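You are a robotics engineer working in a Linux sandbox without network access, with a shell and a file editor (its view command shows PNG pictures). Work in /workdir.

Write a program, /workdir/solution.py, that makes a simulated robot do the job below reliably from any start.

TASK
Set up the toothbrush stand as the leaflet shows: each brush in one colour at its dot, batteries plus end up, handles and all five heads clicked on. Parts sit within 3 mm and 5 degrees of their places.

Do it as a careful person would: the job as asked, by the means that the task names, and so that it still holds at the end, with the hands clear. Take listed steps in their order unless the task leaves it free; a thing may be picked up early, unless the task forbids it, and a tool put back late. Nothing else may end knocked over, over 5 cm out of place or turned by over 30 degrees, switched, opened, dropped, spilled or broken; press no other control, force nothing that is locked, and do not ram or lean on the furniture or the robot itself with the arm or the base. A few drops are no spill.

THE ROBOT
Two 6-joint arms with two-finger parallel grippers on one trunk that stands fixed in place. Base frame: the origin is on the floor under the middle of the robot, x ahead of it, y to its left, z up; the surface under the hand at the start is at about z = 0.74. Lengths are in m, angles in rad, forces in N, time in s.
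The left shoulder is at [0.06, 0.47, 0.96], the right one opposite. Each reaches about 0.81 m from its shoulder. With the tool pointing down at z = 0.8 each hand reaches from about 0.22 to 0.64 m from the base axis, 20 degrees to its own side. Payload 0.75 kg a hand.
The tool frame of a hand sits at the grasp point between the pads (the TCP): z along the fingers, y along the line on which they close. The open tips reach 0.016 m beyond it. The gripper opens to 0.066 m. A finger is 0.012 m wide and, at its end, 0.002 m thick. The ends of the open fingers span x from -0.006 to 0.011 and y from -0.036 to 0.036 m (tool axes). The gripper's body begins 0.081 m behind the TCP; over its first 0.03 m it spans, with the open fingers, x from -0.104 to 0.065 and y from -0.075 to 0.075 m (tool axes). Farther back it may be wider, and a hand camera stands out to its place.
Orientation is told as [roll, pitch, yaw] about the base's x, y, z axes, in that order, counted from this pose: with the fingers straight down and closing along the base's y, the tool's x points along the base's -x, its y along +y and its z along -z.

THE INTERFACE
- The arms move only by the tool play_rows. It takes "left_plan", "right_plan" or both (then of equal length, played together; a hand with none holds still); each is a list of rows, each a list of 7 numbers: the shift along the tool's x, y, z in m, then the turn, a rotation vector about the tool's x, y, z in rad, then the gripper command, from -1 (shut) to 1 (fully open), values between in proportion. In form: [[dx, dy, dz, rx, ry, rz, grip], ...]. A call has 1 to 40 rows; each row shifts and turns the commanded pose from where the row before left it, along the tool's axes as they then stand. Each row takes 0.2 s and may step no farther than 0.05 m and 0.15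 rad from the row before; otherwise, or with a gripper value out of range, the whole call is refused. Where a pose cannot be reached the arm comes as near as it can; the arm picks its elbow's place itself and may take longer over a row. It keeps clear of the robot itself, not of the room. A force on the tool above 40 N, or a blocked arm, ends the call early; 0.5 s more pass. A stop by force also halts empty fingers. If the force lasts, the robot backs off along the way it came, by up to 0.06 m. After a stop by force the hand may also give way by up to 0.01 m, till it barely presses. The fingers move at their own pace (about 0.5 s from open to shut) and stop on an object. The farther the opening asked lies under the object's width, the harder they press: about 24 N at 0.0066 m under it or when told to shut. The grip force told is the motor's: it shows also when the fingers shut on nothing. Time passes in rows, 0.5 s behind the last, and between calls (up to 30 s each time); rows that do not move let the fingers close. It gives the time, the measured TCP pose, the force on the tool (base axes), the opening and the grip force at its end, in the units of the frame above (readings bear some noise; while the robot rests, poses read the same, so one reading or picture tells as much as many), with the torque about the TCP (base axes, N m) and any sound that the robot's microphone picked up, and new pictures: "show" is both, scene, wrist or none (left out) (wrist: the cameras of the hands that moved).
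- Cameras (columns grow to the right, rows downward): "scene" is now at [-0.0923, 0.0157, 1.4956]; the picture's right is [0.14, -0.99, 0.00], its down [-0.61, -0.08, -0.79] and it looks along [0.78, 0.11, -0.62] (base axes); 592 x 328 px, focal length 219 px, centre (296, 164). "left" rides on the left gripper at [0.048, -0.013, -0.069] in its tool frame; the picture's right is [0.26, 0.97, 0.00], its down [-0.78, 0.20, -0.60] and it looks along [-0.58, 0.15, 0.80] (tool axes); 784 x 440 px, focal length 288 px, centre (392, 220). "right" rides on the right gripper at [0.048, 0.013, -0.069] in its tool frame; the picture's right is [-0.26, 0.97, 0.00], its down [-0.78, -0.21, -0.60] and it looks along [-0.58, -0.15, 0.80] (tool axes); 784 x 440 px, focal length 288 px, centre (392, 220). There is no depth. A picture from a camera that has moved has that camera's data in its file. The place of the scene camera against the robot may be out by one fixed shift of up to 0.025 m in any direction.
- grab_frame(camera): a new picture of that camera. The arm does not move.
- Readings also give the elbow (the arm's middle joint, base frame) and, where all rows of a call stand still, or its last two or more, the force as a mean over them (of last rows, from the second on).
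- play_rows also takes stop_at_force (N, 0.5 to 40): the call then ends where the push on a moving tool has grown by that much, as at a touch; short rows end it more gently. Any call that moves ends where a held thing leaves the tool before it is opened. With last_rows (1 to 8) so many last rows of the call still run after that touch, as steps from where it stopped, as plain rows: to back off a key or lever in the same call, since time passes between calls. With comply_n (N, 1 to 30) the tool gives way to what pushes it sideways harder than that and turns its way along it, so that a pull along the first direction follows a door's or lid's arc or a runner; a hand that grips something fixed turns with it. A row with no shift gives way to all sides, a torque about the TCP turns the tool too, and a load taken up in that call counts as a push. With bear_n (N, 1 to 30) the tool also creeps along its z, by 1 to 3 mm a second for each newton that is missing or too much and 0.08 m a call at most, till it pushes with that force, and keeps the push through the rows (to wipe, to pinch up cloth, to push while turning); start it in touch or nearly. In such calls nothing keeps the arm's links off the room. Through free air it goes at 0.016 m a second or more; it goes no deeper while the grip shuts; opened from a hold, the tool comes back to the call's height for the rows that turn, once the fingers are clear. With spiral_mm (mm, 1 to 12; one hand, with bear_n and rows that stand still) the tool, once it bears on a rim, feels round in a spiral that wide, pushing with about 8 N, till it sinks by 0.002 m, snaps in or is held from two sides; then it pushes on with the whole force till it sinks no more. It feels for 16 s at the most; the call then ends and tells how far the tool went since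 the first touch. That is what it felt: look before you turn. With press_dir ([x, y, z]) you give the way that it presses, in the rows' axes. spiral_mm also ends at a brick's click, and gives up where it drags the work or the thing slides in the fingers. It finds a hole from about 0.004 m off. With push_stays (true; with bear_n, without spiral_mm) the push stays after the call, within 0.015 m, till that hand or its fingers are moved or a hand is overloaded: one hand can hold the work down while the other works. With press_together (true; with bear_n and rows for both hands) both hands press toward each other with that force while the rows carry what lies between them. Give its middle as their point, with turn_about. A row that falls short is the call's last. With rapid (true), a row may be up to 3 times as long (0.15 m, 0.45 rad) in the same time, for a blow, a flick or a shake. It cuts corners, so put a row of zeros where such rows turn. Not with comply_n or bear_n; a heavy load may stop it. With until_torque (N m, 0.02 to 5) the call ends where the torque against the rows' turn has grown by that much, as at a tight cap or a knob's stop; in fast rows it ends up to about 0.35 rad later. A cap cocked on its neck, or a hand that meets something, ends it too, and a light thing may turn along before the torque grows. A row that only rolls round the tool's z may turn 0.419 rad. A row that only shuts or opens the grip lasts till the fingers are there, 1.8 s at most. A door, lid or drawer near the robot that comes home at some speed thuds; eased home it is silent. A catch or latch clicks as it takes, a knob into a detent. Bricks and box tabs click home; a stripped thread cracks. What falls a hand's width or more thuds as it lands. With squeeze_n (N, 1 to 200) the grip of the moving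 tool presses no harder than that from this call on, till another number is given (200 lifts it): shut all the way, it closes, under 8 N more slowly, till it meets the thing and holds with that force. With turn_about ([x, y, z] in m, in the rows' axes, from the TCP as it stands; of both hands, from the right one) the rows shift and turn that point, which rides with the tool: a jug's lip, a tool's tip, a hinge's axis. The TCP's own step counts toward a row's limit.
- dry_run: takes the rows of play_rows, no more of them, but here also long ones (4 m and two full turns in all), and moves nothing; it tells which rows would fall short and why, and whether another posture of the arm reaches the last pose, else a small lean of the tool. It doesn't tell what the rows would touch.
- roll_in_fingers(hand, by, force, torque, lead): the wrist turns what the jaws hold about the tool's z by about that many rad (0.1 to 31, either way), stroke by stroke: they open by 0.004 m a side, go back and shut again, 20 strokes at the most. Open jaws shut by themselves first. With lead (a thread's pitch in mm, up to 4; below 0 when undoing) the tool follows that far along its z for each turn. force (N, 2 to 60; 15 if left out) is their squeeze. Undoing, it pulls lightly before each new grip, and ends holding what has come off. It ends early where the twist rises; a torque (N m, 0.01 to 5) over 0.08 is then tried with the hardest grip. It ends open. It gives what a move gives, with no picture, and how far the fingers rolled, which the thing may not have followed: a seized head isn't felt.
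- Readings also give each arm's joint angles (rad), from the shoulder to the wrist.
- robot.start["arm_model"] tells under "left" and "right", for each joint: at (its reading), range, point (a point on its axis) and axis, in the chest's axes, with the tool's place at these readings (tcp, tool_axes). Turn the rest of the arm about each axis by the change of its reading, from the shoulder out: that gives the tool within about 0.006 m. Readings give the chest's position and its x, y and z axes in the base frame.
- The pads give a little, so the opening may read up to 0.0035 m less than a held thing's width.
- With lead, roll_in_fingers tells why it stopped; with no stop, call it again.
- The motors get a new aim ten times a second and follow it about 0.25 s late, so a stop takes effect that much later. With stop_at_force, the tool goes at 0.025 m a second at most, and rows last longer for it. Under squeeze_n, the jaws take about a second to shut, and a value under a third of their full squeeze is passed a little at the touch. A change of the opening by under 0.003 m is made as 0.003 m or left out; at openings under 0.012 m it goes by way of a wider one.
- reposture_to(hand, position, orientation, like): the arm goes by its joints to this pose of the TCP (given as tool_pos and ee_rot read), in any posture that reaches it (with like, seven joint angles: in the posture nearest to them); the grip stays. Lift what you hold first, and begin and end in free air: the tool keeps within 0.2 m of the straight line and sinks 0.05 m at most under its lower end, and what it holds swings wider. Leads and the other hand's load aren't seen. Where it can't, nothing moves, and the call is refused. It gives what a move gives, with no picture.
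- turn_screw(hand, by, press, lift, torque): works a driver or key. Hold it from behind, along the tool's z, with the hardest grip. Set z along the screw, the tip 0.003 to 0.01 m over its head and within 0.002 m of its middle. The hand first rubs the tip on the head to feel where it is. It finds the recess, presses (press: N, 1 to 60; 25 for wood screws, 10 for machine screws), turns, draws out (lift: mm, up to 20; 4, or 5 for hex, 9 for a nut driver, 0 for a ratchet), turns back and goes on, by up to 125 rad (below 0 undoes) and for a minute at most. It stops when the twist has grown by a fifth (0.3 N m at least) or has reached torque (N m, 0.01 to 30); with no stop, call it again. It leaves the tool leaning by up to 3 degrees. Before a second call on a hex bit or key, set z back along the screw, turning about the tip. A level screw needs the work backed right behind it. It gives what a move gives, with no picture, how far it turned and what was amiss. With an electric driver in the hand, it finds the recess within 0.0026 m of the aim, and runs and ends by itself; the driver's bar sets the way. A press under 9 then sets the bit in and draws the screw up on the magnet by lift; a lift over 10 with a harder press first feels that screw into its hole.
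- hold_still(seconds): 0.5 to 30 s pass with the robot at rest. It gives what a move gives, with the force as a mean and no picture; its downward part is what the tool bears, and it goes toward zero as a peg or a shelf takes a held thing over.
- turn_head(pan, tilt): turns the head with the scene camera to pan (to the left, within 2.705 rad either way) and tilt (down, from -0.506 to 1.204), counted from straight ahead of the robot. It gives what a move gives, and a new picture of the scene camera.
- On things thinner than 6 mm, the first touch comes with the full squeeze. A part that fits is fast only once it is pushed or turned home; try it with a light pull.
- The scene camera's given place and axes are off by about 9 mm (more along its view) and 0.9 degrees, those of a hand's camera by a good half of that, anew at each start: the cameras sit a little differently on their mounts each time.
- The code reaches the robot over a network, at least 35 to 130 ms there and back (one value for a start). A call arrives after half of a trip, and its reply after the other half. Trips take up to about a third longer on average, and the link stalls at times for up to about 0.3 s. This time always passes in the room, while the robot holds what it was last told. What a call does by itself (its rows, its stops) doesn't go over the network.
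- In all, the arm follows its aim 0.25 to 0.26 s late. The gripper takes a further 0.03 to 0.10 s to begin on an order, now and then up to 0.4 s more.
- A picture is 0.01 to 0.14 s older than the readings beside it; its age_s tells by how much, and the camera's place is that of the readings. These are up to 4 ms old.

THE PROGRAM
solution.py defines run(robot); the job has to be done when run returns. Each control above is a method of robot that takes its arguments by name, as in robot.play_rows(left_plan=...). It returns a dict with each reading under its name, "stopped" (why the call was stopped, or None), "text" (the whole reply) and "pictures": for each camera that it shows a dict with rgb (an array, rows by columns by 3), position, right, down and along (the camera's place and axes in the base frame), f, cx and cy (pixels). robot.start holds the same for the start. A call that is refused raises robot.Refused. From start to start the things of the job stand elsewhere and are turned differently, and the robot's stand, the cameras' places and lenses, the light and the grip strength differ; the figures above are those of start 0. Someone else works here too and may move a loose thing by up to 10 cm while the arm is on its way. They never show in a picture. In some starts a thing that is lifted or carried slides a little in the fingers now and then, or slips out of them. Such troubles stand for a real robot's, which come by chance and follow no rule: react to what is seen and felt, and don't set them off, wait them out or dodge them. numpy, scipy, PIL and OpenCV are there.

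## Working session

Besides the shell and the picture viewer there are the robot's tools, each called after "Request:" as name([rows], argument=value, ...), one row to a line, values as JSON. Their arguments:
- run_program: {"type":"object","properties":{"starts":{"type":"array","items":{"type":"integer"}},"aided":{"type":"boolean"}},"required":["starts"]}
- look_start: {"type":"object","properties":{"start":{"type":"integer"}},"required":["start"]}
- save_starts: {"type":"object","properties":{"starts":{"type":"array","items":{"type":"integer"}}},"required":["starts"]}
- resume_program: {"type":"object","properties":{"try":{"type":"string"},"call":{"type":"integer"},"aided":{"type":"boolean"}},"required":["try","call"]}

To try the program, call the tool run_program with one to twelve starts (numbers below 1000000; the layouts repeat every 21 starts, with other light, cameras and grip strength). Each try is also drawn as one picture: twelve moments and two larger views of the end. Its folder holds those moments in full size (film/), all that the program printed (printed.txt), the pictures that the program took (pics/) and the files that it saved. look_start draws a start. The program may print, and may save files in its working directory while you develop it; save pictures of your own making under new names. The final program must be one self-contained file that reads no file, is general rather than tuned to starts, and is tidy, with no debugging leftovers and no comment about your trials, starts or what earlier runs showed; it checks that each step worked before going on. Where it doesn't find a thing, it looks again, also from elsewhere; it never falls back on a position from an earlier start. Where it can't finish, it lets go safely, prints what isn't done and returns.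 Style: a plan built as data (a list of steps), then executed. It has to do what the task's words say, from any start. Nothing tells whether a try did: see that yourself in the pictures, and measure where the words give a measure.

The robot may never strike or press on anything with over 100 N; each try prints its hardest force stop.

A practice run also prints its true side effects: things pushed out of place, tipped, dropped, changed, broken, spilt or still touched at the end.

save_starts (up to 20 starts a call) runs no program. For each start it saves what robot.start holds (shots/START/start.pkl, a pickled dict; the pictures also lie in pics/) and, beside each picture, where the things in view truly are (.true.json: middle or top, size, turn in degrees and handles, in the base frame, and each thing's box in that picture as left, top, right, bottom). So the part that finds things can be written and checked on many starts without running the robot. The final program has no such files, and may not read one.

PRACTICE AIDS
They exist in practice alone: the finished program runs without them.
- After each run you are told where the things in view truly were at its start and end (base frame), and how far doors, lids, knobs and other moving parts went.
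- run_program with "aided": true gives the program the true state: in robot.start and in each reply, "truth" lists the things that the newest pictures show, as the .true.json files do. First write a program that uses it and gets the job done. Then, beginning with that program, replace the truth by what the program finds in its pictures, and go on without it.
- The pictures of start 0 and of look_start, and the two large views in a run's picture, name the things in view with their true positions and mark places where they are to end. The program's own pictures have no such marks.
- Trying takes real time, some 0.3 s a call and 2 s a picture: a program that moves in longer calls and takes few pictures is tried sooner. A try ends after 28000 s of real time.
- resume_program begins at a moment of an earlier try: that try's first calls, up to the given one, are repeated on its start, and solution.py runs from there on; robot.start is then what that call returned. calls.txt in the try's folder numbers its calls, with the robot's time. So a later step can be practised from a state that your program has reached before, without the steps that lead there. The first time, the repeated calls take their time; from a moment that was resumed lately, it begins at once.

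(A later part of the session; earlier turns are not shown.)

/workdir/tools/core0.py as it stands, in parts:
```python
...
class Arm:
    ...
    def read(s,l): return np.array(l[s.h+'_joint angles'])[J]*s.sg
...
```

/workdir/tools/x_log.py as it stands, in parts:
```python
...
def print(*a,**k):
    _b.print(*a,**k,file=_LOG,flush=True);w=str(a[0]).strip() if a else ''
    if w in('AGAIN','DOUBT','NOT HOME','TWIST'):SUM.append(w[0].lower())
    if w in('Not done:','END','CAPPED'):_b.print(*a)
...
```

```bash
cd /workdir && sed -n 2150,2735p solution.py
```

```text
                return
        raise Trouble(f"the fingers did not get round the {part.name}")

    def pinch(self, part, move):
        hand = move.hand
        part.tried.append(move)
        self.reach_for(part, move)
        hold = invert(hand.tool) @ part.pose
        hand.set_jaw(0, SQUEEZE.get(part.kind, 200))
        if not 0.5 * move.width < hand.opening < move.width + 5 * MM:
            hand.set_jaw(move.width + 2 * JAW_MARGIN)
            raise Trouble(f"the fingers missed the {part.name}")
        hand.load, hand.width, hand.drift = part, hand.opening, np.eye(4)
        if part.kind == "hood":
            skew = wrap(yaw_of(move.grasp) - np.pi / 2, np.pi)
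            hold = swung(hold, PINCH, skew * hold[:3, 2])
        hand.grip = hand.hold = shifted(hold, -Y * carry(hold, Z * move.grip.height * MM)[1])
        part.carrier = part.seat = None

    def pick(self, part, move):
        hand = move.hand
        self.pinch(part, move)
        hand.slide(shifted(hand.goal, Z * 0.02), SLOW)
        hand.slide(shifted(hand.goal, Z * 0.02))
        if self.see_load(hand, hand.look(), 5).match < 0.2:
            raise Trouble(f"the {part.name} is held badly")

    @staticmethod
    def rises(hand):
        """Lifts a hand a little; tells whether what it holds came along."""
        start = hand.tool[2, 3]
        with contextlib.suppress(Stopped):
            hand.slide(shifted(hand.goal, Z * 0.022), SLOW)
        return hand.tool[2, 3] - start > 0.006 or hand.goal[2, 3] - start < 0.012

    @staticmethod
    def feel_load(hand):
        if hand.opening < 0.3 * hand.width:
            part, hand.load = hand.load, None
            part.pose = None
            raise Lost(part, carry(hand.tool, PINCH))

    def around(self, hand, *without):
        """The things on the map, as a hand's last view of the stand puts them."""
        return [thing.at(hand.drift @ thing.pose) for thing in self.place.things(*without)]

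    def see_load(self, hand, view, spread):
        """Fits the held part, which tells how it lies in the fingers."""
        self.feel_load(hand)
        part = hand.load.at(view.tool @ hand.grip)
        found = track(part, view, in_the_fingers(part, view.tool),
                      guesses(view.tool @ hand.hold, spread, Z), self.around(hand))
        found = self.see_slip(hand, [view], [found.pose]) or found
        if found.match > 0.25:
            hand.hold = invert(view.tool) @ found.pose
        return found

    def see_slip(self, hand, views, poses):
        """A far better fit of the held part than its poses in some views, if it has slid."""
        part, tool, others = hand.load, views[0].tool, self.around(hand)
        before = [bare_edges(part.at(pose), view, others) for view, pose in zip(views, poses)]
        if min(edges.match for edges in before) > 0.62:
            return None
        swings = len(views) > 1 or part.kind != "head"
        trials = map(part.at, slips(part, poses[0], tool, swings))
        best = max((fit(trial, views, in_the_fingers(trial, tool, 2.5), 10, others)
                    for trial in trials), key=lambda found: found.agreed.sum())
        after = [bare_edges(part.at(best.pose), view, others) for view in views]
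        if min(edges.match for edges in after) > 0.66 and any(
                new.agreed.sum() > 1.3 * old.agreed.sum() + 5 for old, new in zip(before, after)):
            hand.grip = invert(tool) @ best.pose
            return best
        return None

    def see_stand(self, view, spread, more=()):
        """Notes by how much a view shows the stand off the map."""
        stand, hand = self.place.stand, view.hand
        found = track(stand, view, doubt(2, 0.15), guesses(hand.drift @ stand.pose, spread, Z),
                      [*self.around(hand, stand), *more])
        if found.match < 0.4 and found.count > 40:
            raise Lost(stand, stand.middle)
        hand.drift = found.pose @ invert(stand.pose)

    def see_seated(self, view, part, spread, twist=0.1, more=()):
        """Fits a part on the stand, with its ring, in a view whose drift is known."""
        trial, others = part.at(view.hand.drift @ part.pose), self.around(view.hand, part)
        rings = [other for other in others if other.kind == "ring" and other.seated
                 and part.kind == "handle" and other.colour == part.colour]
        found = track(trial, view, doubt(spread, (0.7, 0.7, twist)),
                      guesses(trial.pose, max(spread), Z), [*others, *more], rings)
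        return found

    def see_seat(self, view, spread, held):
        """The pose that the held part is to get, as a view shows it."""
        self.see_stand(view, spread, [held])
        if self.base is self.place.stand:
            return view.hand.drift @ self.base.pose @ self.seat
        spread = (1, 1, 0.4) if view.hand.load else (1.5, 1.5, 2)
        return self.see_seated(view, self.base, spread, more=[held]).pose @ self.seat

    def post_spotter(self, hand, point):
        """Sends the free hand to where its camera sees a point from another side."""
        place, other = self.place, self.place.partner(hand)
        tools = place.viewpoints(other, point, (0.17, 0.2, 0.24, 0.29), TABLE + 0.06,
                                 tilts=range(24, 61, 12))
        rays = (tools @ other.mount)[:, :3, 3] - point
        crossing = length(np.cross(unit(rays), unit((hand.tool @ hand.mount)[:3, 3] - point)))
        costs = 3 * length(rays) - crossing + 0.5 * ramp(unit(rays)[:, 2], 0.6, 0.85)
        things = place.things(self.base, place.stand)
        for number in np.argsort(costs)[:60]:
            if crossing[number] < 0.5 or hidden(point + AROUND, point + rays[number], things).any():
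                continue
            margin, paths = place.route(other, tools[number], detours=0)
            if margin > 0 and place.elbow_room(other, np.vstack(paths)) > 0.055:
                other.jaw, other.drift, self.spotter = FULL_OPEN, np.eye(4), other
                place.follow(other, margin, paths)
                other.play([other.command] * 2)
                return

    def cross_check(self, hand, view, found, target, spread):
        """Mends the held part's place along the camera's line of sight, by the other camera.

        Only how far to the side that camera sees the part counts, not how high.
        """
        side, held = self.spotter.look(), hand.load.at(view.tool @ hand.hold)
        across = self.spotter.drift @ invert(hand.drift)
        side.hide_gripper(across @ view.tool, view.opening)
        across = self.see_seat(side, spread, held.at(across @ held.pose)) @ invert(target)
        side.pose, sight = invert(across) @ side.pose, unit(view.eye - held.pose[:3, 3])
        noise = np.linalg.inv(doubt(0.3, 0.7)) + variance(2 * MM * sight)
        prior = loosened(found.information + in_the_fingers(held, view.tool), noise)
        if held.kind in FACED:
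            prior = steadied(prior, held.pose, 2, 0.02)
        loose = loosened(prior, variance(2.5 * MM * Z))
        seen = track(held, side, loose, guesses(held.pose, 2.5, sight), self.around(hand))
        step = np.linalg.solve(prior, loose @ step_between(held.pose, seen.pose))
        if seen.count < 14:
            return
        if slipped := self.see_slip(hand, [view, side], [held.pose, seen.pose]):
            hand.hold = invert(view.tool) @ slipped.pose
        elif seen.match > 0.4:
            hand.hold = invert(view.tool) @ nudged(held.pose, step)

    def aim(self, hand, spread):
        """Looks, and gives the tool's pose that has the held part in its seat."""
        view = hand.look()
        found = self.see_load(hand, view, spread)
        target = self.see_seat(view, spread, hand.load.at(view.tool @ hand.hold))
        if self.spotter:
            self.cross_check(hand, view, found, target, max(spread, 3))
        held = hand.load.at(view.tool @ hand.hold)
        if held.kind in ROUND:
            target = target @ level(0, 0, 0, yaw_of(invert(target) @ held.pose))
        miss = step_between(held.pose, target)
        return target @ invert(hand.hold)

    @staticmethod
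    def lower(hand, home, height, stride):
        """Goes down a tool pose's upright line to a height, or till it stalls."""
        next_height = hand.goal[2, 3] - home[2, 3]
        while next_height > height + 0.1 * MM:
            next_height = max(height, next_height - stride)
            hand.slide(shifted(home, Z * next_height), CREEP)
            behind = hand.tool[2, 3] - hand.goal[2, 3]
            if behind > STALLED:
                return False
            if behind < 0.5 * STALLED and stride > 0.004:
                hand.learn(0.5)
        return True

    def line_up(self, hand, home, height, offset):
        """Holds the part at a height over its seat, till a look shows it in line."""
        for number in range(4):
            gap = self.place.clearance(home[None], gripper_balls(hand.width), self.around(hand))[0]
            if hand.arm.leeway(home) < -0.1 or gap < -5 * MM:
                raise Trouble(f"the {hand.load.name} has slid too far in the fingers")
            hand.settle(shifted(home, Z * height + offset), tolerance=0.6 * MM, tries=4)
            home = self.aim(hand, 2)
            miss = misplacement(hand, shifted(home, offset))
            if length(miss[:2]) < (0.7 + 0.2 * number) * MM and length(miss[3:]) < 1.5 * DEG:
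                break
        return home

    @staticmethod
    def press(hand, home, floor, force, strongest):
        """Feeds the part down its line, harder whenever it sticks.

        Ends at a click, at the floor or past the strongest force; true in the first two cases.
        """
        while "snap" not in hand.sounds and (height := height_over(hand, home)) > floor:
            if force > strongest or length((hand.tool - home)[:2, 3]) > 8 * MM:
                return False
            try:
                hand.push(shifted(home, Z * (height - LEAD)), -Z * force)
            except Stopped:
                return "snap" in hand.sounds
            force += (2 if force < 8 else 4) * (height - height_over(hand, home) < MM)
        return True

    def enter(self, hand, home, step, offset):
        """Takes the lined-up part gently into the mouth of its fit.

        Gives the tool's home as last seen, and whether the part went in.
        """
        depth, entry = step.depth * MM, step.entry * MM
        if depth > entry:
            if not self.lower(hand, shifted(home, offset), entry + HOVER,
                              max(0.005, (depth - entry) / 4)):
                return home, False
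            home = self.aim(hand, 1.5)
        hand.sounds, inside = "", entry - max(4 * MM, entry / 6)
        self.lower(hand, shifted(home, offset), inside - MM, 0.004)
        home = self.aim(hand, 1.5)
        miss = misplacement(hand, home)
        if height_over(hand, home) > inside + 1.5 * MM and length(miss[:2]) > 1.5 * MM:
            return home, False
        if height_over(hand, home) > inside:
            if not self.press(hand, home, inside, 0, 8 if step.clicks else 4):
                return home, False
        return home, length(miss[:2]) < 4 * MM

    def drive_home(self, hand, home, step):
        """Pushes the part all the way into its seat; gives its home and whether it got there."""
        for strongest in (8, 12, 20):
            if step.clicks:
                self.press(hand, home, -5 * MM, 2, 32)
            elif self.press(hand, home, 2 * MM, 0, strongest):
                self.press(hand, home, -4 * MM, 4, 4)
            hand.relax()
            home = self.aim(hand, 2)
            miss = misplacement(hand, home)
            if length(miss[:2]) > 3 * MM or length(miss[3:5]) > 6 * DEG:
                break
            if "snap" in hand.sounds if step.clicks else miss[2] > -2 * MM:
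                return home, True
            if -miss[2] > max(0.7 * step.entry * MM, 8 * MM):
                break
        return home, "snap" in hand.sounds and step.clicks

    def square_up(self, hand, home):
        """Turns a seated part about its axis till it faces the front."""
        for _ in range(3):
            yaw = misplacement(hand, home)[5]
            if hand.load.kind in ROUND or abs(yaw) < 1.3 * DEG:
                return
            hand.slide(swung(hand.tool, (hand.tool @ hand.hold)[:3, 3], Z * yaw), CREEP)
            home = self.aim(hand, 1.5)

    def insert(self, hand, base, step, goal):
        """Steers the held part into its seat, trying again where it jams.

        False if it is in, but would not click.
        """
        self.base, self.seat, self.spotter = base, invert(base.pose) @ goal, None
        home, hand.drift, hover = goal @ invert(hand.hold), np.eye(4), step.depth * MM + HOVER
        self.place.travel(hand, shifted(home, Z * (hover + 0.015)))
        hand.settle(shifted(home, Z * (hover + 0.008)), tolerance=3 * MM, tries=2)
        home = self.aim(hand, 5)
        for number, (x, y) in enumerate(AIMS):
            if number == (step.kind not in SPOTTED):
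                self.post_spotter(hand, carry(goal, Z * step.entry * MM))
                home = self.aim(hand, 5)
            offset = home[:3, :2] @ [x, y] * [MM, MM, 0]
            home, done = self.enter(hand, self.line_up(hand, home, hover, offset), step, offset)
            if done:
                home, done = self.drive_home(hand, home, step)
                if done or (step.clicks and length(misplacement(hand, home)[:3]) < 4 * MM):
                    self.square_up(hand, home)
                    return done
            hand.relax()
            hand.slide(shifted(hand.goal, Z * max(hover - height_over(hand, home), HOVER)), SLOW)
            home = self.aim(hand, 2)
        raise Trouble(f"the {hand.load.name} did not go in")

    def twist(self, part, move):
        """Turns a part in its seat to the move's goal."""
        hand, part.carrier = move.hand, None
        try:
            self.pinch(part, move)
            turned = swung(hand.tool, part.pose[:3, 3], step_between(part.pose, move.goal)[5] * Z)
            hand.slide(turned, CREEP)
            hand.learn(1)
            hand.slide(turned, CREEP)
        finally:
            if hand.load:
                self.release(hand)
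            self.place.seat(part, move.goal)

    def set_down(self, hand, goal):
        """Lowers the held part till the table bears it, and lets go."""
        self.place.travel(hand, shifted(goal @ invert(hand.hold), Z * 0.025))
        self.see_load(hand, hand.look(), 4)
        home, part = goal @ invert(hand.hold), hand.load
        hand.settle(shifted(home, Z * 0.008), tolerance=2 * MM)
        self.lower(hand, home, -0.015, 0.002)
        hand.relax()
        self.release(hand)
        if part.upright:
            part.pose = level(*part.pose[:3, 3], yaw_of(part.pose))

    @staticmethod
    def release(hand):
        part, back = hand.load, stand_off(hand.load.shape, invert(hand.hold))
        part.pose, hand.load = hand.tool @ hand.hold, None
        hand.set_jaw(hand.width + 2 * JAW_MARGIN)
        hand.slide(hand.goal @ back, 0.008)

    def sits(self, part, view):
        """Tells whether a view shows a part in its seat."""
        self.see_stand(view, 2)
        found = self.see_seated(view, part, (2, 2, 2))
        miss = part.at(found.pose).middle - carry(view.hand.drift, part.middle)
        across = np.cross(miss, unit(view.eye - part.middle))
        return found.merit(part) > 0.35 and length(across) < 3 * MM and length(miss) < 5 * MM

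    def stayed(self, hand, part):
        """Tells whether a part stayed in its seat when the fingers left it."""
        if self.sits(part, hand.look()):
            return True
        for looker in (hand, self.place.partner(hand)):
            tools = self.place.viewpoints(looker, part.middle, (0.18, 0.22, 0.26))
            if any(self.sits(part, self.place.look_from(looker, tool))
                   for tool in tools[::len(tools) // 2 + 1]):
                return True
        return False

    def pull_stand(self, hand, grasp, wall, poses):
        """Pinches a wall of the stand and pulls it through some poses."""
        place, width = self.place, wall[3] * MM
        hand.jaw, hand.drift = width + 2 * WALL_MARGIN, np.eye(4)
        place.travel(hand, shifted(poses[0] @ grasp, Z * 0.03))
        hand.settle(shifted(poses[0] @ grasp, Z * 0.02), tries=1)
        self.see_stand(hand.look(), 5)
        tool = hand.drift @ poses[0] @ grasp
        hand.settle(shifted(tool, Z * 0.012))
        if self.lower(hand, tool, 0, 0.004):
            hand.set_jaw(0)
        if abs(hand.opening - width) > 0.005:
            raise Trouble("the fingers missed the stand")
        offset = tool[:3, 3] - (poses[0] @ grasp)[:3, 3]
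        try:
            hand.haul([hand.arm.joints(shifted(pose @ grasp, offset)) for pose in poses[1:]])
        finally:
            hand.relax()
            end = hand.tool @ invert(grasp)
            place.put(place.stand, level(*end[:2, 3], TABLE, yaw_of(end)))
            hand.set_jaw(width + WALL_MARGIN)
            hand.slide(shifted(hand.goal, Z * 0.04), 0.008)


# ------------------------------------------------------------------- the job

class Job:
    """Carries out the plan."""

    def __init__(self, robot):
        self.place = Workplace(robot)
        self.eyes = Eyes(self.place)
        self.fitter = Fitter(self.place, self.eyes)
        self.tops, self.lost, self.undone, self.strokes = {}, [], [], 0
        self.chance = np.random.default_rng(0)

    def spots(self, part, avoid=()):
        """Poses on free parts of the table where a part can wait."""
        place, ground = self.place, self.eyes.table(0.02)
        points = ground.at(TABLE)[ground.open & self.eyes.on_table(ground)]
        things = [*place.things(part), *avoid]
        room = np.min([length(points[:, :2] - thing.middle[:2]) - thing.shape.high[:2].max()
                       if thing in place.parts and thing.upright
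                       else thing.distance(points + Z * 0.005) for thing in things], axis=0)
        reach = np.array([length(points[:, :2] - hand.arm.shoulder[:2]) for hand in place.hands])
        spots, room = [], room - part.shape.high[:2].max()
        halfway = np.maximum(length(points - part.middle), 0.13) + 0.3 * reach.min(0)
        for away in (reach.max(0), *np.maximum(np.abs(reach - 0.42), 0.08), halfway):
            merit = np.where(room > 0.025, np.minimum(room, 0.1) - away, -np.inf)
            for _ in range(3):
                if merit.max() > -np.inf:
                    spots.append(level(*points[merit.argmax()]))
                    merit[length(points - spots[-1][:3, 3]) < 0.08] = -np.inf
        return spots

    def carry_out(self, part, move):
        """Makes a move that ends on the table."""
        fallen = not part.upright
        self.fitter.pick(part, move)
        turned = yaw_of(move.grasp @ move.hand.hold) if move.grip.askew else 0
        self.fitter.set_down(move.hand, move.goal @ level(0, 0, 0, turned))
        part.tried.clear()
        if fallen:
            self.eyes.search(part, part.middle)

    def way_aside(self, part, avoid):
        """The move that puts a part out of the way, clear of some places."""
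        grasps, things = Grasps(self.place, part), self.place.things(part)
        starts = grasps.costs(part.pose, things)
        move = min((grasps.join(starts, grasps.costs(spot, things), spot, range(len(AZIMUTHS)))
                    for spot in self.spots(part, avoid)), key=lambda move: move.cost)
        if move.cost == np.inf:
            raise DeadEnd(f"the {part.name} cannot be moved out of the way")
        return move

    def in_the_way(self, part):
        """The loose parts that are worth moving to get at one."""
        grasps, things = Grasps(self.place, part), self.place.things(part)
        near = [other for other in things if other in self.place.parts and not other.seated
                and length(other.middle - part.middle) < 0.2]
        return min((group for size in range(3) for group in itertools.combinations(near, size)),
                   key=lambda group: 2 * len(group) + grasps.costs(
                       part.pose, [thing for thing in things if thing not in group]).min())

    def choose(self, parts, goal):
        """The part to move next and its moves: one of these parts, or one in their way."""
        for relay in (False, True):
            plans = [(part, Grasps(self.place, part).plan(goal, self.spots(part) if relay else []))
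                     for part in parts]
            part, moves = min(plans, key=lambda plan: sum(move.cost for move in plan[1]))
            if moves[0].cost < 4 and not relay:
                return part, moves
        if moves[0].cost > 4:
            for other in self.in_the_way(part):
                return other, [self.way_aside(other, [other.at(part.pose), other.at(other.pose)])]
        if sum(move.cost for move in moves) == np.inf:
            raise DeadEnd(f"no way to bring the {part.name} to its place")
        return part, moves

    def put_down(self, hand):
        """Sets whatever a hand holds on a free spot: upright if it can, else as it is held."""
        place, part = self.place, hand.load
        held = frame(rotation=(hand.tool @ hand.hold)[:3, :3])
        held = shifted(held, -Z * carry(held, part.shape.skin)[:, 2].min())
        for rest in (np.eye(4), held):
            goals = np.array([spot @ level(0, 0, 0, azimuth) @ rest
                              for spot in self.spots(part) for azimuth in AZIMUTHS])
            tools = shifted(goals @ invert(hand.hold), Z * 1.5 * HOVER)
            gaps = place.clearance(tools, gripper_balls(hand.width + 2 * JAW_MARGIN), place.things())
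            merit = np.minimum(np.minimum(hand.arm.leeway(tools), 0.3 + gaps), 100 * gaps)
            if merit.max() > 0.03:
                break
        self.fitter.set_down(hand, goals[(merit + self.chance.uniform(0, 0.01, len(merit))).argmax()])

    def free_hands(self):
        """After trouble: backs the hands out, puts down what they hold and parks them."""
        for hand in sorted(self.place.hands, key=lambda hand: hand.parked):
            if hand.parked and not hand.load:
                continue
            with contextlib.suppress(Stopped):
                hand.relax()
            if not hand.load:
                with contextlib.suppress(Stopped):
                    hand.slide(hand.goal @ frame(-Z * 0.04), 0.006)
            elif self.fitter.rises(hand):
                self.fitter.feel_load(hand)
                self.put_down(hand)
            else:
                hand.relax()
                self.fitter.release(hand)
            self.place.park(hand)
        return True

    def keep_at(self, action, *arguments):
        """Does something, tidying up and trying again when it goes wrong."""
        failures = []
        while len(failures) < 6:
            try:
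                if failures or any(hand.load for hand in self.place.hands):
                    self.free_hands()
                while self.lost:
                    self.eyes.search(self.lost[-1].thing, self.lost.pop().where)
                if any(action(*arguments) for _ in range(10)):
                    return
                raise DeadEnd("it came to no end")
            except Exception as trouble:
                failures.append(trouble)
                if isinstance(trouble, DeadEnd):
                    break
                if isinstance(trouble, Lost):
                    self.lost.append(trouble)
        raise failures[-1]

    def slide_stand(self):
        """Makes one stroke of sliding the stand; true if none is needed."""
        place, slider = self.place, Slider(self.place)
        drag = slider.plan(0.3 + 0.25 * self.strokes)
        self.strokes += 1
        if not drag.strokes or self.strokes > 8:
            return True
        lane = [place.stand.at(pose) for _, poses in drag.strokes for pose in poses]
        for part in drag.swept:
            self.carry_out(part, self.way_aside(part, lane))
        _, hand, grasp = slider.hold(drag.strokes[0], place.things(place.stand))
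        self.lost.append(Lost(place.stand, None))
        self.fitter.pull_stand(hand, grasp, *drag.strokes[0])
        self.eyes.search(self.lost.pop().thing, None)
        return False

    def do(self, step):
        """Brings a step's part one move nearer to its seat; true once it sits there."""
        place = self.place
        base = place.stand if step.base == "stand" else self.tops.get((step.base, step.socket))
        if base is None:
            raise DeadEnd(f"its {step.base} is not in place")
        goal = base.pose @ step.seat
        parts = [part for part in place.parts if part.kind == step.kind and not part.seated
                 and (part.colour not in COLOURS or part.colour == step.socket)]
        if all(part.pose is None for part in parts):
            self.eyes.search(parts[0], None)
        parts = [part for part in parts if part.pose is not None]
        part = min(parts, key=lambda part: length((part.pose - goal)[:3, 3]))
        if length((part.pose - goal)[:3, 3]) > 4 * MM:
            if not (part := self.bring(parts, base, step)):
                return False
        place.seat(part, goal)
        self.tops[step.kind, step.socket] = part
        return True

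    def bring(self, parts, base, step):
        """Makes the next move for a step; gives the part if that has seated one."""
        place, fitter, goal = self.place, self.fitter, base.pose @ step.seat
        if step.kind in TURNED and not parts[0].carrier:
            fitter.orient(parts[0])
        part, moves = self.choose(parts, goal)
        move = moves[0]
        if len(moves) > 1 or part not in parts:
            self.carry_out(part, move)
            return None
        fitter.pick(part, move)
        if not fitter.insert(move.hand, base, step, move.goal):
            self.undone.append(f"the {part.name} at the {step.socket} socket did not click")
        fitter.release(move.hand)
        place.seat(part, goal)
        part.tried.clear()
        if not fitter.stayed(move.hand, part):
            if not self.eyes.finds(part, part.middle):
                self.undone.append(f"the {part.name} was not seen in its place")
            elif length((part.pose - goal)[:2, 3]) > 4 * MM:
                return None
        return part

    def straighten(self, part):
        """Turns a part in its seat if it is askew; true once it faces the front."""
        skew = self.fitter.skew(part)
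        if abs(skew) < 2.8 * DEG:
            return True
        goal, grasps = part.pose, Grasps(self.place, part)
        costs = grasps.costs(goal, self.place.things(part), seated=True)
        move = grasps.join(costs, costs, goal, [0])
        if move.cost == np.inf:
            raise DeadEnd("it cannot be gripped again")
        part.pose = goal @ level(0, 0, 0, skew)
        self.fitter.twist(part, move)
        return False

    def get_bearings(self):
        """Calibrates the arms and maps the table."""
        place = self.place
        for hand in place.hands:
            place.park(hand, directly=True)
        self.eyes.first_glance()
        self.eyes.survey(self.eyes.calibrate(), place.fixtures + place.parts)
        return True

    def attempt(self, name, action, *arguments):
        """Keeps at something; notes it as not done if it fails for good."""
        try:
            self.keep_at(action, *arguments)
        except Exception as trouble:
            self.undone.append(f"{name}: {trouble}")

    def run(self):
        self.keep_at(self.get_bearings)
        self.attempt("sliding the stand", self.slide_stand)
        for step in PLAN:
            self.attempt(f"{step.kind} at the {step.socket} socket", self.do, step)
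            if part := self.tops.get((step.facing, step.socket)):
                self.attempt(f"turning the {part.name} to the front", self.straighten, part)
        self.attempt("clearing the hands", self.free_hands)


def run(robot):
    job = Job(robot)
    try:
        job.run()
    except Exception as trouble:
        job.undone.append(f"the rest of the job: {trouble}")
    for line in job.undone:
        print("Not done:", line)
```

```bash
cd /workdir && cat tools/clean.py | head -5; cat build.py; cat tools/x_log.py; cat tools/s.sh; ls runs | tail -15; ls runs/031_start86
```

```text
"""Sets up the toothbrush stand as its leaflet shows.

The hand cameras find every thing by fitting its known shape to the pictures.
Views of the stand calibrate both arms.  The stand is slid to where both arms
reach all of it, and the parts are then put on in the order of the leaflet,
import glob,sys,re
txt=''.join(open(f).read() for f in sorted(glob.glob('/workdir/src/[0-9]*.py')))
txt=re.sub(r'\n{4,}','\n\n\n',txt).rstrip()+'\n'
open('/workdir/tools/sol.py','w').write(txt)
keep=lambda l:'"Not done:"' in l or not(re.match(r'\s*(print|NOTE|TRUTH|TROUBLE|SAVE)\(',l) or l.endswith('#D'))
clean='\n'.join(filter(keep,txt.split('\n')))
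compile(clean,'clean','exec');open('/workdir/tools/clean.py','w').write(clean)
for f in sys.argv[1:]: txt+='\n\n'+open(f).read()
txt=txt if sys.argv[1:] else clean
open('/workdir/solution.py','w').write(txt)
print(txt.count('\n'),'lines')
import pickle as _pk, time as _tm, builtins as _b, traceback as _tb
_LOG=open('trace.txt','w');SUM=[]
def print(*a,**k):
    _b.print(*a,**k,file=_LOG,flush=True);w=str(a[0]).strip() if a else ''
    if w in('AGAIN','DOUBT','NOT HOME','TWIST'):SUM.append(w[0].lower())
    if w in('Not done:','END','CAPPED'):_b.print(*a)
def TROUBLE(t):
    print('TROUBLE',repr(t),len(REC[0].calls));SUM.append(f'<{str(t)[4:44]}>')
    if not isinstance(t,Trouble):print(_tb.format_exc())
class Recorder:
    def __init__(s,robot):
        s._r=robot;s.start=robot.start;s.Refused=robot.Refused;s.calls=[];REC.append(s);s.shot=None
    def __getattr__(s,name):
        def call(**k):
            if len(s.calls)>CAP:raise KeyboardInterrupt
            r=getattr(s._r,name)(**k);q=dict(r,pictures={c:{a:b for a,b in p.items() if a!='rgb'} for c,p in (r.get('pictures') or {}).items()});s.calls.append((name,k,q));s.shot=len(s.calls)-1;return r
        return call
    def save(s,extra=None): _pk.dump((s.start,s.calls,(extra,NOTES)),open('log.pkl','wb'))

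NOTES=[];CAP=2200
def NOTE(tag,thing,view,found,step):
    print(f'  [{REC[0].shot}]{tag} {thing.name} m{found.match:.2f}/{found.merit(thing):.2f} n{found.count}',(step[:3]*1e3).round(1),(step[3:]/DEG).round(1))
    NOTES.append((tag,thing.name,REC[0].shot,view.pose,view.tool,view.opening,view.hand.white.copy(),found.pose))
REC=[]
def told(r,name):
    return [(t['centre'],t['yaw'],t['tilt']) for t in r.get('truth') or [] if name(t['name'])]
def TRUTH(hand,part,stand):
    T=REC[0].calls[REC[0].shot][2].get('truth') or []
    st=[t for t in T if 'stand' in t['name']]
    if not st:return
    S=level(*st[0]['centre'][:2],TABLE,st[0]['yaw']*DEG);want=localise(stand.pose,part.middle)
    c=[t for t in T if part.kind in t['name'] and 'board' not in t['name'] and (part.kind!='battery' or t['name']=='battery')]
    if not c:return
    t=min(c,key=lambda t:length(localise(S,np.array(t['centre']))-want))
    print('TRUE',t['name'],((localise(S,np.array(t['centre']))-want)*1e3).round(1),'yaw',wrap(t['yaw']-st[0]['yaw'],360),'tilt',t['tilt'],'stand',st[0]['centre'][:2],st[0]['yaw'])
def CLOCK():
    t=[c[2].get('t') for c in REC[0].calls[-5:] if c[2].get('t')]
    return f'call {len(REC[0].calls)} t{t[-1] if t else 0:.0f} cpu{_tm.process_time():.0f}'
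def SAVE(job,step):
    print('MARK',PLAN.index(step),len(REC[0].calls));SUM.append(f' {PLAN.index(step)}')
_Job=Job
class Job(_Job):
    def run(s):
        try:super().run()
        finally:s.place.robot.save([(t.name,t.pose) for t in s.place.things()])
_run=run
def run(robot):
    np.set_printoptions(precision=2,suppress=True,linewidth=190)
    try:_run(Recorder(robot))
    except KeyboardInterrupt:print('CAPPED')
    import re
    print('END',CLOCK(),re.sub(r' \d+(?= |$)','',''.join(SUM)))
#!/bin/sh
for d in /workdir/runs/$1_*; do echo "== $d"; grep -E "${2:-STEP|TRUE|TROUBLE|AGAIN|drag |DOUBT|NOT H|ENTRY|Not done|END|CAPPED|Error|rror:}" $(ls $d/trace.txt $d/printed.txt 2>/dev/null | tail -1) | sed 's/stand \[.*//; s/  */ /g' | cut -c1-150; done
030_start72
030_start75
030_start80
031_start63
031_start64
031_start68
031_start69
031_start71
031_start73
031_start74
031_start76
031_start77
031_start78
031_start83
031_start86
calls.txt
film
film.png
log.pkl
pics
printed.txt
solution.py
trace.txt
```

```bash
cd /workdir && python - <<'E'
import ast,re,collections
src=open('solution.py').read()
t=ast.parse(src)
words=collections.Counter(re.findall(r'[A-Za-z_][A-Za-z_0-9]*',re.sub(r'""".*?"""','',src,flags=re.S)))
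for n in ast.walk(t):
    if isinstance(n,(ast.FunctionDef,ast.ClassDef)) and words[n.name]<2 and not n.name.startswith('__'): print('unused def',n.name,n.lineno)
for n in t.body:
    if isinstance(n,ast.Assign):
        for x in ast.walk(n.targets[0]):
            if isinstance(x,ast.Name) and words[x.id]<2: print('unused const',x.id)
for f in ast.walk(t):
    if isinstance(f,ast.FunctionDef):
        st={x.id for x in ast.walk(f) if isinstance(x,ast.Name) and isinstance(x.ctx,ast.Store)}|{a.arg for a in f.args.args}
        ld={x.id for x in ast.walk(f) if isinstance(x,ast.Name) and isinstance(x.ctx,ast.Load)}
        u=st-ld-{'_','self'}
        if u: print('unused local',f.name,f.lineno,u)
sa={x.attr for x in ast.walk(t) if isinstance(x,ast.Attribute) and isinstance(x.ctx,ast.Store)}
la={x.attr for x in ast.walk(t) if isinstance(x,ast.Attribute) and isinstance(x.ctx,ast.Load)}
print('attrs never read',sa-la)
for i,l in enumerate(src.split('\n'),1):
    if len(l)>100: print(i,len(l),l.strip()[:70])
E
```

```text
unused def on_plane 491
unused local aim 2293 {'miss'}
attrs never read set()
309 101 JOINT_RANGE = np.array([[-2.1, -1.78, 0.37, -2.3, 0.12, -3.03], [2.1, 
650 101 return (self.agreed[chosen].sum() + unseen * max(8 - chosen.sum(), 0))
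673 103 outlines = [Outline(view, one, [*others, *(two for two in group if two
1495 103 merit, _ = self.confirm(part.at(board.pose @ seat), views, doubt((4, 4
1504 104 heights[thing.distance(points * [1, 1, 0] + Z * (TABLE + MM)) < 0] += 
1518 101 if thing.colour == colour or colour == "grey" and thing.kind not in ("
1541 102 for point in self.hunches(part.colour, carry(poses[0], patch_of(part))
1592 102 cells = cells[np.min([length(grid - hand.arm.shoulder[:2]) for hand in
1915 101 places = places + STRIDE * np.c_[ways - spin[:, None] * arm[:, ::-1] *
1934 102 yield Drag(drag.cost + STROKE_COST + 0.04 * count + 0.4 * len(swept - 
2082 105 0.2 if bare_edges(part.at(found.pose), view, place.things(part)).match
2100 101 options.append((angle + 3 * length(eye - point) + 0.3 * hand.parked, h
2584 101 gaps = place.clearance(tools, gripper_balls(hand.width + 2 * JAW_MARGI
2588 102 self.fitter.set_down(hand, goals[(merit + self.chance.uniform(0, 0.01,
```

```bash
cd /workdir && for d in runs/031_start*; do echo $d $(grep -h END $d/printed.txt); done; awk '/^MARK 17/,/^MARK 18/' runs/031_start86/trace.txt | cut -c1-170 | head -150
```

```text
runs/031_start63 END call 1421 t2543 cpu198 0a 1aaa 3a 4aaaa 5aaaa 18n
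runs/031_start64 END call 1397 t2546 cpu205 0aaa 15aa 18annaaat 19<cup is not where it was>
runs/031_start68 END call 1359 t2597 cpu209 <left hand was stopped: stopped in row 20> 9aaa 10nnaa 15aa 16a
runs/031_start69 END call 1141 t2087 cpu159 3a 17a 18t
runs/031_start71 END call 1234 t2226 cpu187 0<blue case is not where it was> 3a 4a 11aaa
runs/031_start73 END call 1250 t2290 cpu221 2a 17a 18nnnaaaaaat
runs/031_start74 END call 1176 t2154 cpu170 4a 5a 9aa 10a
runs/031_start76 END call 1339 t2475 cpu209 <left hand was stopped: stopped in row 40> 4<fingers did not get round the battery>a 9<fingers did not get round the blue ring> 10a 15a 17a 18d 19aa
runs/031_start77 END call 1619 t3106 cpu222 <left hand was stopped: stopped in row 28> 1a 4a 5aa 8aaaaaaaa<green handle did not go in> 9aaa 10a 15aaaa
runs/031_start78 END call 1517 t2795 cpu236 0a 2a 3aaaaaaa 5d 6t 8a
runs/031_start83 END call 1225 t2342 cpu205 <left hand was stopped: stopped in row 11> 10a 15aaaad
runs/031_start86 END call 1439 t2864 cpu239 4a 10aa 17aaaaaaaa<hood did not go in>aaa 18a
MARK 17 1036
STEP hood hood hood [('left', 2.5, 32, 40)] call 1036 t1952 cpu200
  [1041]pre hood m0.81/0.81 n98 [0.7 0.1 0.1] [ 0.3 -0.8  0.1]
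  [1045]pre hood m0.61/0.61 n112 [-0.2 -0.4 -0.2] [ 0.   0.2 -0.1]
 at [-1.24 -0.04 -0.18]
 grip [ 0.1 -0.3 -0.5  4.   6.7 -0.7] 39.4 11.5
 lift [-0.2, 0.3, -3.4] [-0.75  0.59 -3.43]
  [1049]held hood m0.57/0.57 n109 [-1.   0.2  0.1] [-0.  -0.6  0.2]
  [1052]held hood m0.63/0.63 n106 [ 0.8 -0.2 -1.4] [-0.3  1.1 -0.7]
  [1052]stand stand m0.84/0.79 n6 [-0.1  0.1 -0.1] [-0.  0.  0.]
 miss [  0.33  -0.02 -87.05] [-0.8 -1.  -1.2]
  [1053]held hood m0.62/0.62 n104 [-0.1 -0.  -0. ] [-0. -0. -0.]
  [1053]stand stand m0.85/0.81 n6 [ 0.1 -0.   0. ] [-0.  0.  0.]
 miss [  0.46  -0.11 -87.  ] [-0.8 -0.9 -1.2]
  [1055]held hood m0.58/0.58 n103 [ 0.2 -0.  -0.2] [ 0.   0.2 -0. ]
  [1055]stand stand m0.96/0.91 n6 [ 0.3 -0.2  0.2] [-0.  0.  0.]
 miss [  0.97  -1.12 -77.57] [-0.3 -0.4  0.3]
  [1060]held hood m0.61/0.61 n103 [-0.1  0.1 -0. ] [-0.1  0.   0. ]
  [1060]stand stand m0.88/0.83 n6 [-0.2  0.2 -0.2] [-0.  0.  0.]
 miss [ -0.4    0.06 -79.81] [-0.2 -0.2 -0.1]
   62:63.9(2) [1.2 0.7]   44:44.2(1) [0.9 0.2]   27:26.7(2) [-0.2 -0.2]   9:8.7(1) [ 0.2 -0.5]   9:7.7(1) [-0.7 -0.2]  [1066]held hood m0.89/0.89 n103 [0.2 0.1 0.5] [ 0.1
  [1066]stand stand m0.99/0.99 n43 [ 1.2  0.2 -0.1] [-0.   0.1  0. ]
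 miss [ 2.22  0.17 -7.12] [0.2 0.3 0.3]
   4:8.1(1) [ 0.  -3.9]   0:5.0(7) [ 0.2 -2.4]
  [1069]held hood m0.84/0.84 n104 [-0.5  0.1  0.2] [-0.  -0.5  0. ]
  [1069]stand stand m0.95/0.96 n36 [ 0.9 -0.4 -0.1] [-0.1  0.1  0.1]
 miss [-1.35  2.74 -5.07] [0.7 0.7 0.3]
 ENTRY hood [-1.3  2.7] 0.0
AGAIN
  [1072]held hood m0.60/0.60 n115 [-1.3  0.3  1. ] [1.7 0.5 2.1]
  [1072]stand stand m0.82/0.82 n8 [ 0.2 -0.2  0.2] [-0.  0.  0.]
 miss [ -3.72   3.74 -81.57] [0.9 0.2 2.7]
  [1077]held hood m0.63/0.63 n115 [ 0.1 -0.1 -0. ] [ 0.1 -0.1 -0. ]
  [1077]stand stand m0.83/0.76 n5 [-0.  0. -0.] [ 0. -0. -0.]
 miss [  0.19  -0.61 -79.61] [ 0.2 -0.  -0.4]
   62:61.1(2) [0.4 0.6]   44:43.7(2) [-0.  -0.3]   27:28.1(1) [1.  1.1]   9:8.9(2) [ 0.7 -0.5]   9:8.6(2) [ 0.6 -0.3]  [1083]held hood m0.73/0.73 n105 [ 0.5 -0.3 -0.5] [-
  [1083]stand stand m1.00/1.00 n50 [ 0.9 -0.1 -0.1] [ 0.1  0.  -0. ]
 miss [ 1.06 -0.26 -8.85] [ 0.2  1.1 -2.6]
   5:7.9(1) [-0.9 -3.4]   1:4.7(7) [ 0.1 -3.2]   0:4.7(8) [ 0.1 -3.3]
  [1087]held hood m0.87/0.87 n106 [ 0.1  0.2 -0.3] [-0.2  0.2 -0.1]
  [1087]stand stand m0.95/0.95 n35 [ 0.7  0.2 -0.1] [-0.  0.  0.]
 miss [-0.91  4.06 -4.97] [0.3 0.4 0.5]
 ENTRY hood [-0.9  4.1] -0.1
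AGAIN
  [1090]held hood m0.60/0.60 n105 [-0.2 -0.4 -0.4] [ 0.2  0.4 -0.3]
  [1090]stand stand m0.94/0.94 n9 [-0.1  0.1 -0.1] [-0.  0.  0.]
 miss [ -0.86   6.28 -80.66] [ 0.6 -0.4  0.1]
  [1093]held hood m0.67/0.67 n105 [ 0.2 -0.1 -0.1] [ 0.1  0.2 -0. ]
  [1093]stand stand m0.93/0.88 n6 [ 0. -0.  0.] [-0.  0.  0.]
 miss [  0.71  -0.45 -77.45] [ 0.  -0.5  0. ]
  [1095]held hood m0.62/0.62 n105 [-0.3  0.  -0.1] [ 0.  -0.2  0.1]
  [1095]stand stand m0.89/0.84 n6 [-0.3  0.2 -0.2] [-0.  0.  0.]
 miss [ -0.05   0.64 -80.7 ] [ 0.1 -0.2 -0.1]
   62:61.9(2) [1.3 0.7]   44:44.9(1) [ 0.8 -0.4]   27:27.4(2) [0.7 1. ]   9:9.8(2) [-0.1  0.3]   9:7.8(1) [-0.   0.2]  [1101]held hood m0.85/0.85 n105 [0.2 0.4 0.6] [-0.2
  [1101]stand stand m0.99/0.98 n47 [ 1.  -0.1  0.1] [ 0.   0.1 -0. ]
 miss [ 0.9  -0.93 -6.89] [-0.   0.6  0.2]
   4:6.9(1) [-1.7 -3.3]   0:6.2(6) [ 0.5 -4.3]
  [1104]held hood m0.87/0.87 n103 [ 0.6 -0.2 -0.4] [ 0.2  0.7 -0.1]
  [1104]stand stand m0.98/0.98 n32 [0.5 0.  0.1] [-0.1  0.1  0.1]
 miss [-0.51  5.72 -6.17] [ 0.9 -0.4 -0. ]
 ENTRY hood [-0.5  5.7] 1.1
AGAIN
  [1107]held hood m0.62/0.62 n104 [-0.1 -0.1 -0. ] [-0.1  0.3 -0.3]
  [1107]stand stand m0.95/0.95 n9 [-0.  0. -0.] [-0.   0.   0.1]
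 miss [  1.     7.74 -80.94] [ 1.1 -1.2 -0.1]
  [1111]held hood m0.62/0.62 n105 [-0.2 -0.1 -0.2] [ 0.1 -0.1  0.1]
  [1111]stand stand m0.88/0.86 n7 [ 0. -0.  0.] [-0.  0.  0.]
 miss [ -0.35   0.2  -77.36] [-0.1 -0.   0.6]
   62:62.0(1) [1.6 0.5]   44:45.7(2) [0.5 0.5]   27:27.2(1) [0.7 0.6]   9:8.9(2) [ 0.2 -0.2]   9:8.5(2) [-0.5 -1.4]  [1117]held hood m0.88/0.88 n103 [0.4 0.1 0.3] [ 0.  -
  [1117]stand stand m1.00/1.00 n39 [ 0.8  0.1 -0.1] [-0.   0.1  0. ]
 miss [ 1.33  1.54 -8.04] [0.1 0.4 0.4]
   4:8.2(1) [ 0.4 -4.7]   0:4.0(10) [ 0.  -2.2]   0:3.6(11) [-0.2 -2. ]
  [1121]held hood m0.87/0.87 n107 [-1.8  0.2  0.6] [-0.  -1.7  0.1]
  [1121]stand stand m0.99/0.99 n36 [ 0.8  0.3 -0.2] [-0.1  0.   0.1]
 miss [-2.04  3.91 -4.22] [1.5 1.8 0.9]
 ENTRY hood [-2.   3.9] -0.9
AGAIN
  [1124]held hood m0.61/0.61 n119 [-1.   0.1  0.8] [1.8 0.7 2.1]
  [1124]stand stand m0.86/0.86 n9 [-0.1  0.  -0. ] [-0.  0.  0.]
 miss [ -2.92   6.48 -80.18] [1.7 0.6 3.5]
  [1129]held hood m0.62/0.62 n118 [ 0.1 -0.1 -0.2] [ 0.1 -0.  -0. ]
  [1129]stand stand m0.94/0.89 n8 [ 0.4  0.3 -0.1] [-0.  0.  0.]
 miss [  1.57  -0.88 -79.45] [-0.1 -0.1  0.2]
  [1131]held hood m0.65/0.65 n118 [-0.  0. -0.] [-0.  0.  0.]
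  [1131]stand stand m0.93/0.85 n8 [ 0.4  0.3 -0.4] [-0.  0.  0.]
 miss [  1.19  -0.36 -79.27] [ 0.  -0.1 -0.1]
   62:62.4(2) [1.2 0.4]   44:43.5(2) [0.9 1.3]   27:26.7(2) [-0.1 -0.3]   9:9.4(1) [-0.  1.]   9:8.4(2) [0.1 1. ]  [1137]held hood m0.77/0.77 n108 [ 0.1 -0.2  0.1] [-1.7 
  [1137]stand stand m0.97/0.99 n56 [ 0.6 -0.2  0.1] [0.  0.  0.1]
 miss [ 1.06 -1.78 -7.8 ] [ 0.8  1.5 -2.5]
   4:6.1(1) [-0.9 -4.4]   0:4.5(7) [ 1.7 -3. ]   0:4.4(8) [ 1.6 -2.9]
  [1141]held hood m0.89/0.89 n108 [-0.9  0.   0.1] [-0.  -0.7  0. ]
  [1141]stand stand m0.99/0.99 n45 [ 1.3 -0.2  0.1] [ 0.   0.1 -0. ]
 miss [-1.49  3.56 -4.81] [ 0.9  1.  -0.1]
 ENTRY hood [-1.5  3.6] -0.3
AGAIN
  [1144]held hood m0.67/0.67 n108 [ 0.1 -0.3 -0.4] [ 0.1  0.5 -0.3]
  [1144]stand stand m0.88/0.83 n6 [-0.  0. -0.] [-0.  0.  0.]
 miss [ -0.77   4.92 -81.17] [ 0.9 -0.1 -0.4]
  [1148]held hood m0.75/0.75 n108 [ 0.1  0.3 -0. ] [-0.2  0.1  0.2]
  [1148]stand stand m0.84/0.84 n10 [ 0.1 -0.1  0.1] [-0.   0.   0.1]
 miss [ -0.51  -0.4  -78.05] [-0.6 -0.   0. ]
  [1150]held hood m0.74/0.74 n108 [-0.1 -0.4 -0.2] [ 0.2 -0.  -0.2]
  [1150]stand stand m0.84/0.84 n8 [ 0.1 -0.1  0.1] [-0.   0.   0.1]
 miss [ -0.26   0.85 -80.08] [0.1 0.  0. ]
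   62:62.1(2) [-0.  -0.2]   44:43.1(2) [-2.1  0.1]   27:27.1(1) [-0.7 -0.7]   9:8.8(2) [-1.1 -0.3]   9:8.7(1) [-0.3  0. ]  [1156]held hood m0.84/0.84 n108 [-0.5  0.3  0.9
  [1156]stand stand m0.95/0.95 n49 [ 0.6 -0.1 -0.1] [-0.   0.1  0. ]
 miss [-0.47  1.   -8.26] [0.6 0.8 0.3]
   4:6.8(0) [ 1.6 -0.7]   0:4.9(9) [ 2.2 -2.2]   0:4.5(10) [ 2.  -2.1]
  [1160]held hood m0.89/0.89 n111 [-0.5  0.   0. ] [-0.  -0.4 -0. ]
  [1160]stand stand m0.98/0.98 n43 [ 1.  -0.2 -0.1] [ 0.   0.1 -0.1]
 miss [-3.64  3.83 -4.79] [ 1.   1.  -0.1]
 ENTRY hood [-3.6  3.8] -0.3
AGAIN
  [1163]held hood m0.65/0.65 n110 [-0.4 -0.5 -0.4] [ 0.2  0.  -0.4]
  [1163]stand stand m0.81/0.79 n7 [-0.1  0.1 -0.1] [-0.  0.  0.]
 miss [ -5.26   5.21 -81.58] [ 1.3  0.4 -0.4]
  [1167]held hood m0.70/0.70 n113 [ 0.2 -0.  -0.1] [0.5 0.4 0.6]
  [1167]stand stand m0.88/0.88 n12 [ 0. -0.  0.] [-0.   0.   0.1]
 miss [  0.05  -0.85 -79.2 ] [-0.1 -0.4  1.1]
   61:61.1(1) [-0.   0.6]   44:44.4(2) [0.3 0.6]   26:25.3(1) [-0.6 -0.5]   9:10.3(2) [-0.  -0.7]  [1172]held hood m0.71/0.71 n110 [ 0.6  0.4 -0.8] [-0.8  1.3 -0.4]
  [1172]stand stand m0.94/0.94 n53 [ 0.6 -0.3  0.2] [0.  0.  0.1]
 miss [  0.47  -1.19 -10.5 ] [-1.1 -0.7 -1. ]
   5:4.6(2) [-0.6 -1. ]   1:4.3(7) [-0.1 -1.6]   0:4.1(8) [ 0.2 -2.1]
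  [1176]held hood m0.67/0.67 n110 [ 0.8  0.4 -0.6] [-0.2 -0.1  0.2]
  [1176]stand stand m0.97/0.96 n48 [ 1.1 -0.1 -0. ] [ 0.1  0.  -0.1]
 miss [-0.77  1.47 -4.57] [ 0.5  0.8 -0. ]
 ENTRY hood [-0.8  1.5] -0.5
AGAIN
  [1179]held hood m0.57/0.57 n111 [-1.7 -1.3  0.8] [ 0.9 -1.6 -0.5]
  [1179]stand stand m0.86/0.84 n7 [ 0.1 -0.1  0.1] [-0.  0.  0.]
 miss [ -1.95   5.71 -79.28] [2.4 1.1 0.3]
  [1184]held hood m0.74/0.74 n111 [-0.3  1.1  1.1] [-0.7 -0.7  0.4]
  [1184]stand stand m0.81/0.81 n12 [-0.  0. -0.] [-0.  0.  0.]
 miss [ -0.97  -0.19 -77.53] [-0.4  1.1 -0. ]
  [1186]held hood m0.55/0.55 n112 [ 1.4 -0.5 -1.7] [0.8 2.1 0.4]
  [1186]stand stand m0.80/0.80 n13 [-0.1  0.1 -0.1] [-0.  0.  0.]
 miss [  2.39   0.36 -80.49] [-0.8 -1.8  1. ]
  [1188]held hood m0.60/0.60 n112 [-0.2  0.1  0.2] [-0.2 -0.5 -0.1]
  [1188]stand stand m0.97/0.97 n9 [ 0.1 -0.1  0.1] [-0.1  0.   0.1]
 miss [  0.64   0.79 -77.51] [-0.1  0.1 -0.5]
   61:62.8(2) [ 0.4 -0. ]   44:43.5(2) [0.6 1. ]   26:25.6(0) [0.7 1.4]   9:9.9(2) [ 0.2 -0.3]  [1193]held hood m0.92/0.92 n111 [-1.6  0.3  1.9] [-0.6 -2.2 -0.3]
  [1193]stand stand m0.96/0.95 n51 [ 0.5 -0.3  0. ] [0.  0.  0.1]
 miss [-1.14  2.02 -9.14] [ 1.2  1.9 -0.6]
   4:6.5(0) [-1.  -2.1]   0:5.0(10) [ 2.4 -2.9]
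  [1196]held hood m0.93/0.93 n112 [-0.1  0.  -0. ] [-0.  -0.1  0.1]
  [1196]stand stand m0.98/0.98 n45 [ 1.1 -0.1 -0. ] [ 0.  0. -0.]
 miss [-1.99  4.69 -5.09] [0.6 0.6 0.5]
 ENTRY hood [-2.   4.7] 0.1
AGAIN
  [1199]held hood m0.68/0.68 n112 [ 0.3 -0.4 -0.4] [ 0.2  0.6 -0.2]
```

```bash
cd /workdir/tools && cat t19.py; python t19.py 031_start86 1060 1070
```

```text
from dbg import *
import sys
r=Replay(sys.argv[1])
for i in range(int(sys.argv[2]),int(sys.argv[3])):
    n,k,x=r.calls[i]
    if n=='grab_frame':print(i,'grab');continue
    s=k.get('hand') or ('left' if 'left_plan' in k else 'right');rows=np.array(k.get(s+'_plan',[[0]*7]))
    print(i,n[:5],s[0],len(rows),'sum',(rows[:,:3].sum(0)*1e3).round(),'pos',np.array(x[s+'_tool_pos']).round(3).tolist(),np.array(x[s+'_ee_rot']).round(2).tolist(),'q',np.array(x[s+'_joint angles'])[READ_JOINTS].round(2).tolist(),'F',np.round(x[s+'_wrist_force']).tolist(),round(x[s+'_opening']*1e3),x.get('heard') or '',(x['stopped'] or '')[:90])
1060 grab
1061 play_ l 19 sum [10. -1. 14.] pos [0.3, 0.013, 0.906] [0.06, -0.59, -0.79] q [1.19, 0.34, 1.75, -0.52, 0.58, 0.79] F [-1.0, -1.0, 2.0] 39  
1062 play_ l 19 sum [11. -2. 15.] pos [0.3, 0.012, 0.886] [0.06, -0.59, -0.8] q [1.19, 0.38, 1.77, -0.56, 0.53, 0.84] F [-0.0, 1.0, 1.0] 39  
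1063 play_ l 19 sum [10. -2. 14.] pos [0.298, 0.011, 0.869] [0.05, -0.59, -0.8] q [1.19, 0.41, 1.8, -0.61, 0.48, 0.89] F [1.0, -1.0, 2.0] 39  
1064 play_ l 19 sum [10. -1. 15.] pos [0.298, 0.011, 0.851] [0.06, -0.59, -0.8] q [1.19, 0.45, 1.8, -0.66, 0.44, 0.95] F [-1.0, 0.0, 1.0] 39  
1065 play_ l 2 sum [ 0.  0. -0.] pos [0.298, 0.011, 0.85] [0.05, -0.58, -0.8] q [1.19, 0.45, 1.8, -0.65, 0.44, 0.94] F [-1.0, 2.0, 1.0] 39  
1066 grab
1067 play_ l 6 sum [-9. -2.  2.] pos [0.3, 0.007, 0.851] [0.04, -0.58, -0.79] q [1.19, 0.46, 1.78, -0.62, 0.44, 0.92] F [-2.0, 5.0, 1.0] 39  
1068 play_ l 6 sum [11.  3.  5.] pos [0.3, 0.009, 0.848] [0.05, -0.59, -0.8] q [1.19, 0.46, 1.79, -0.65, 0.44, 0.94] F [-1.0, 1.0, 7.0] 39  
1069 grab
```

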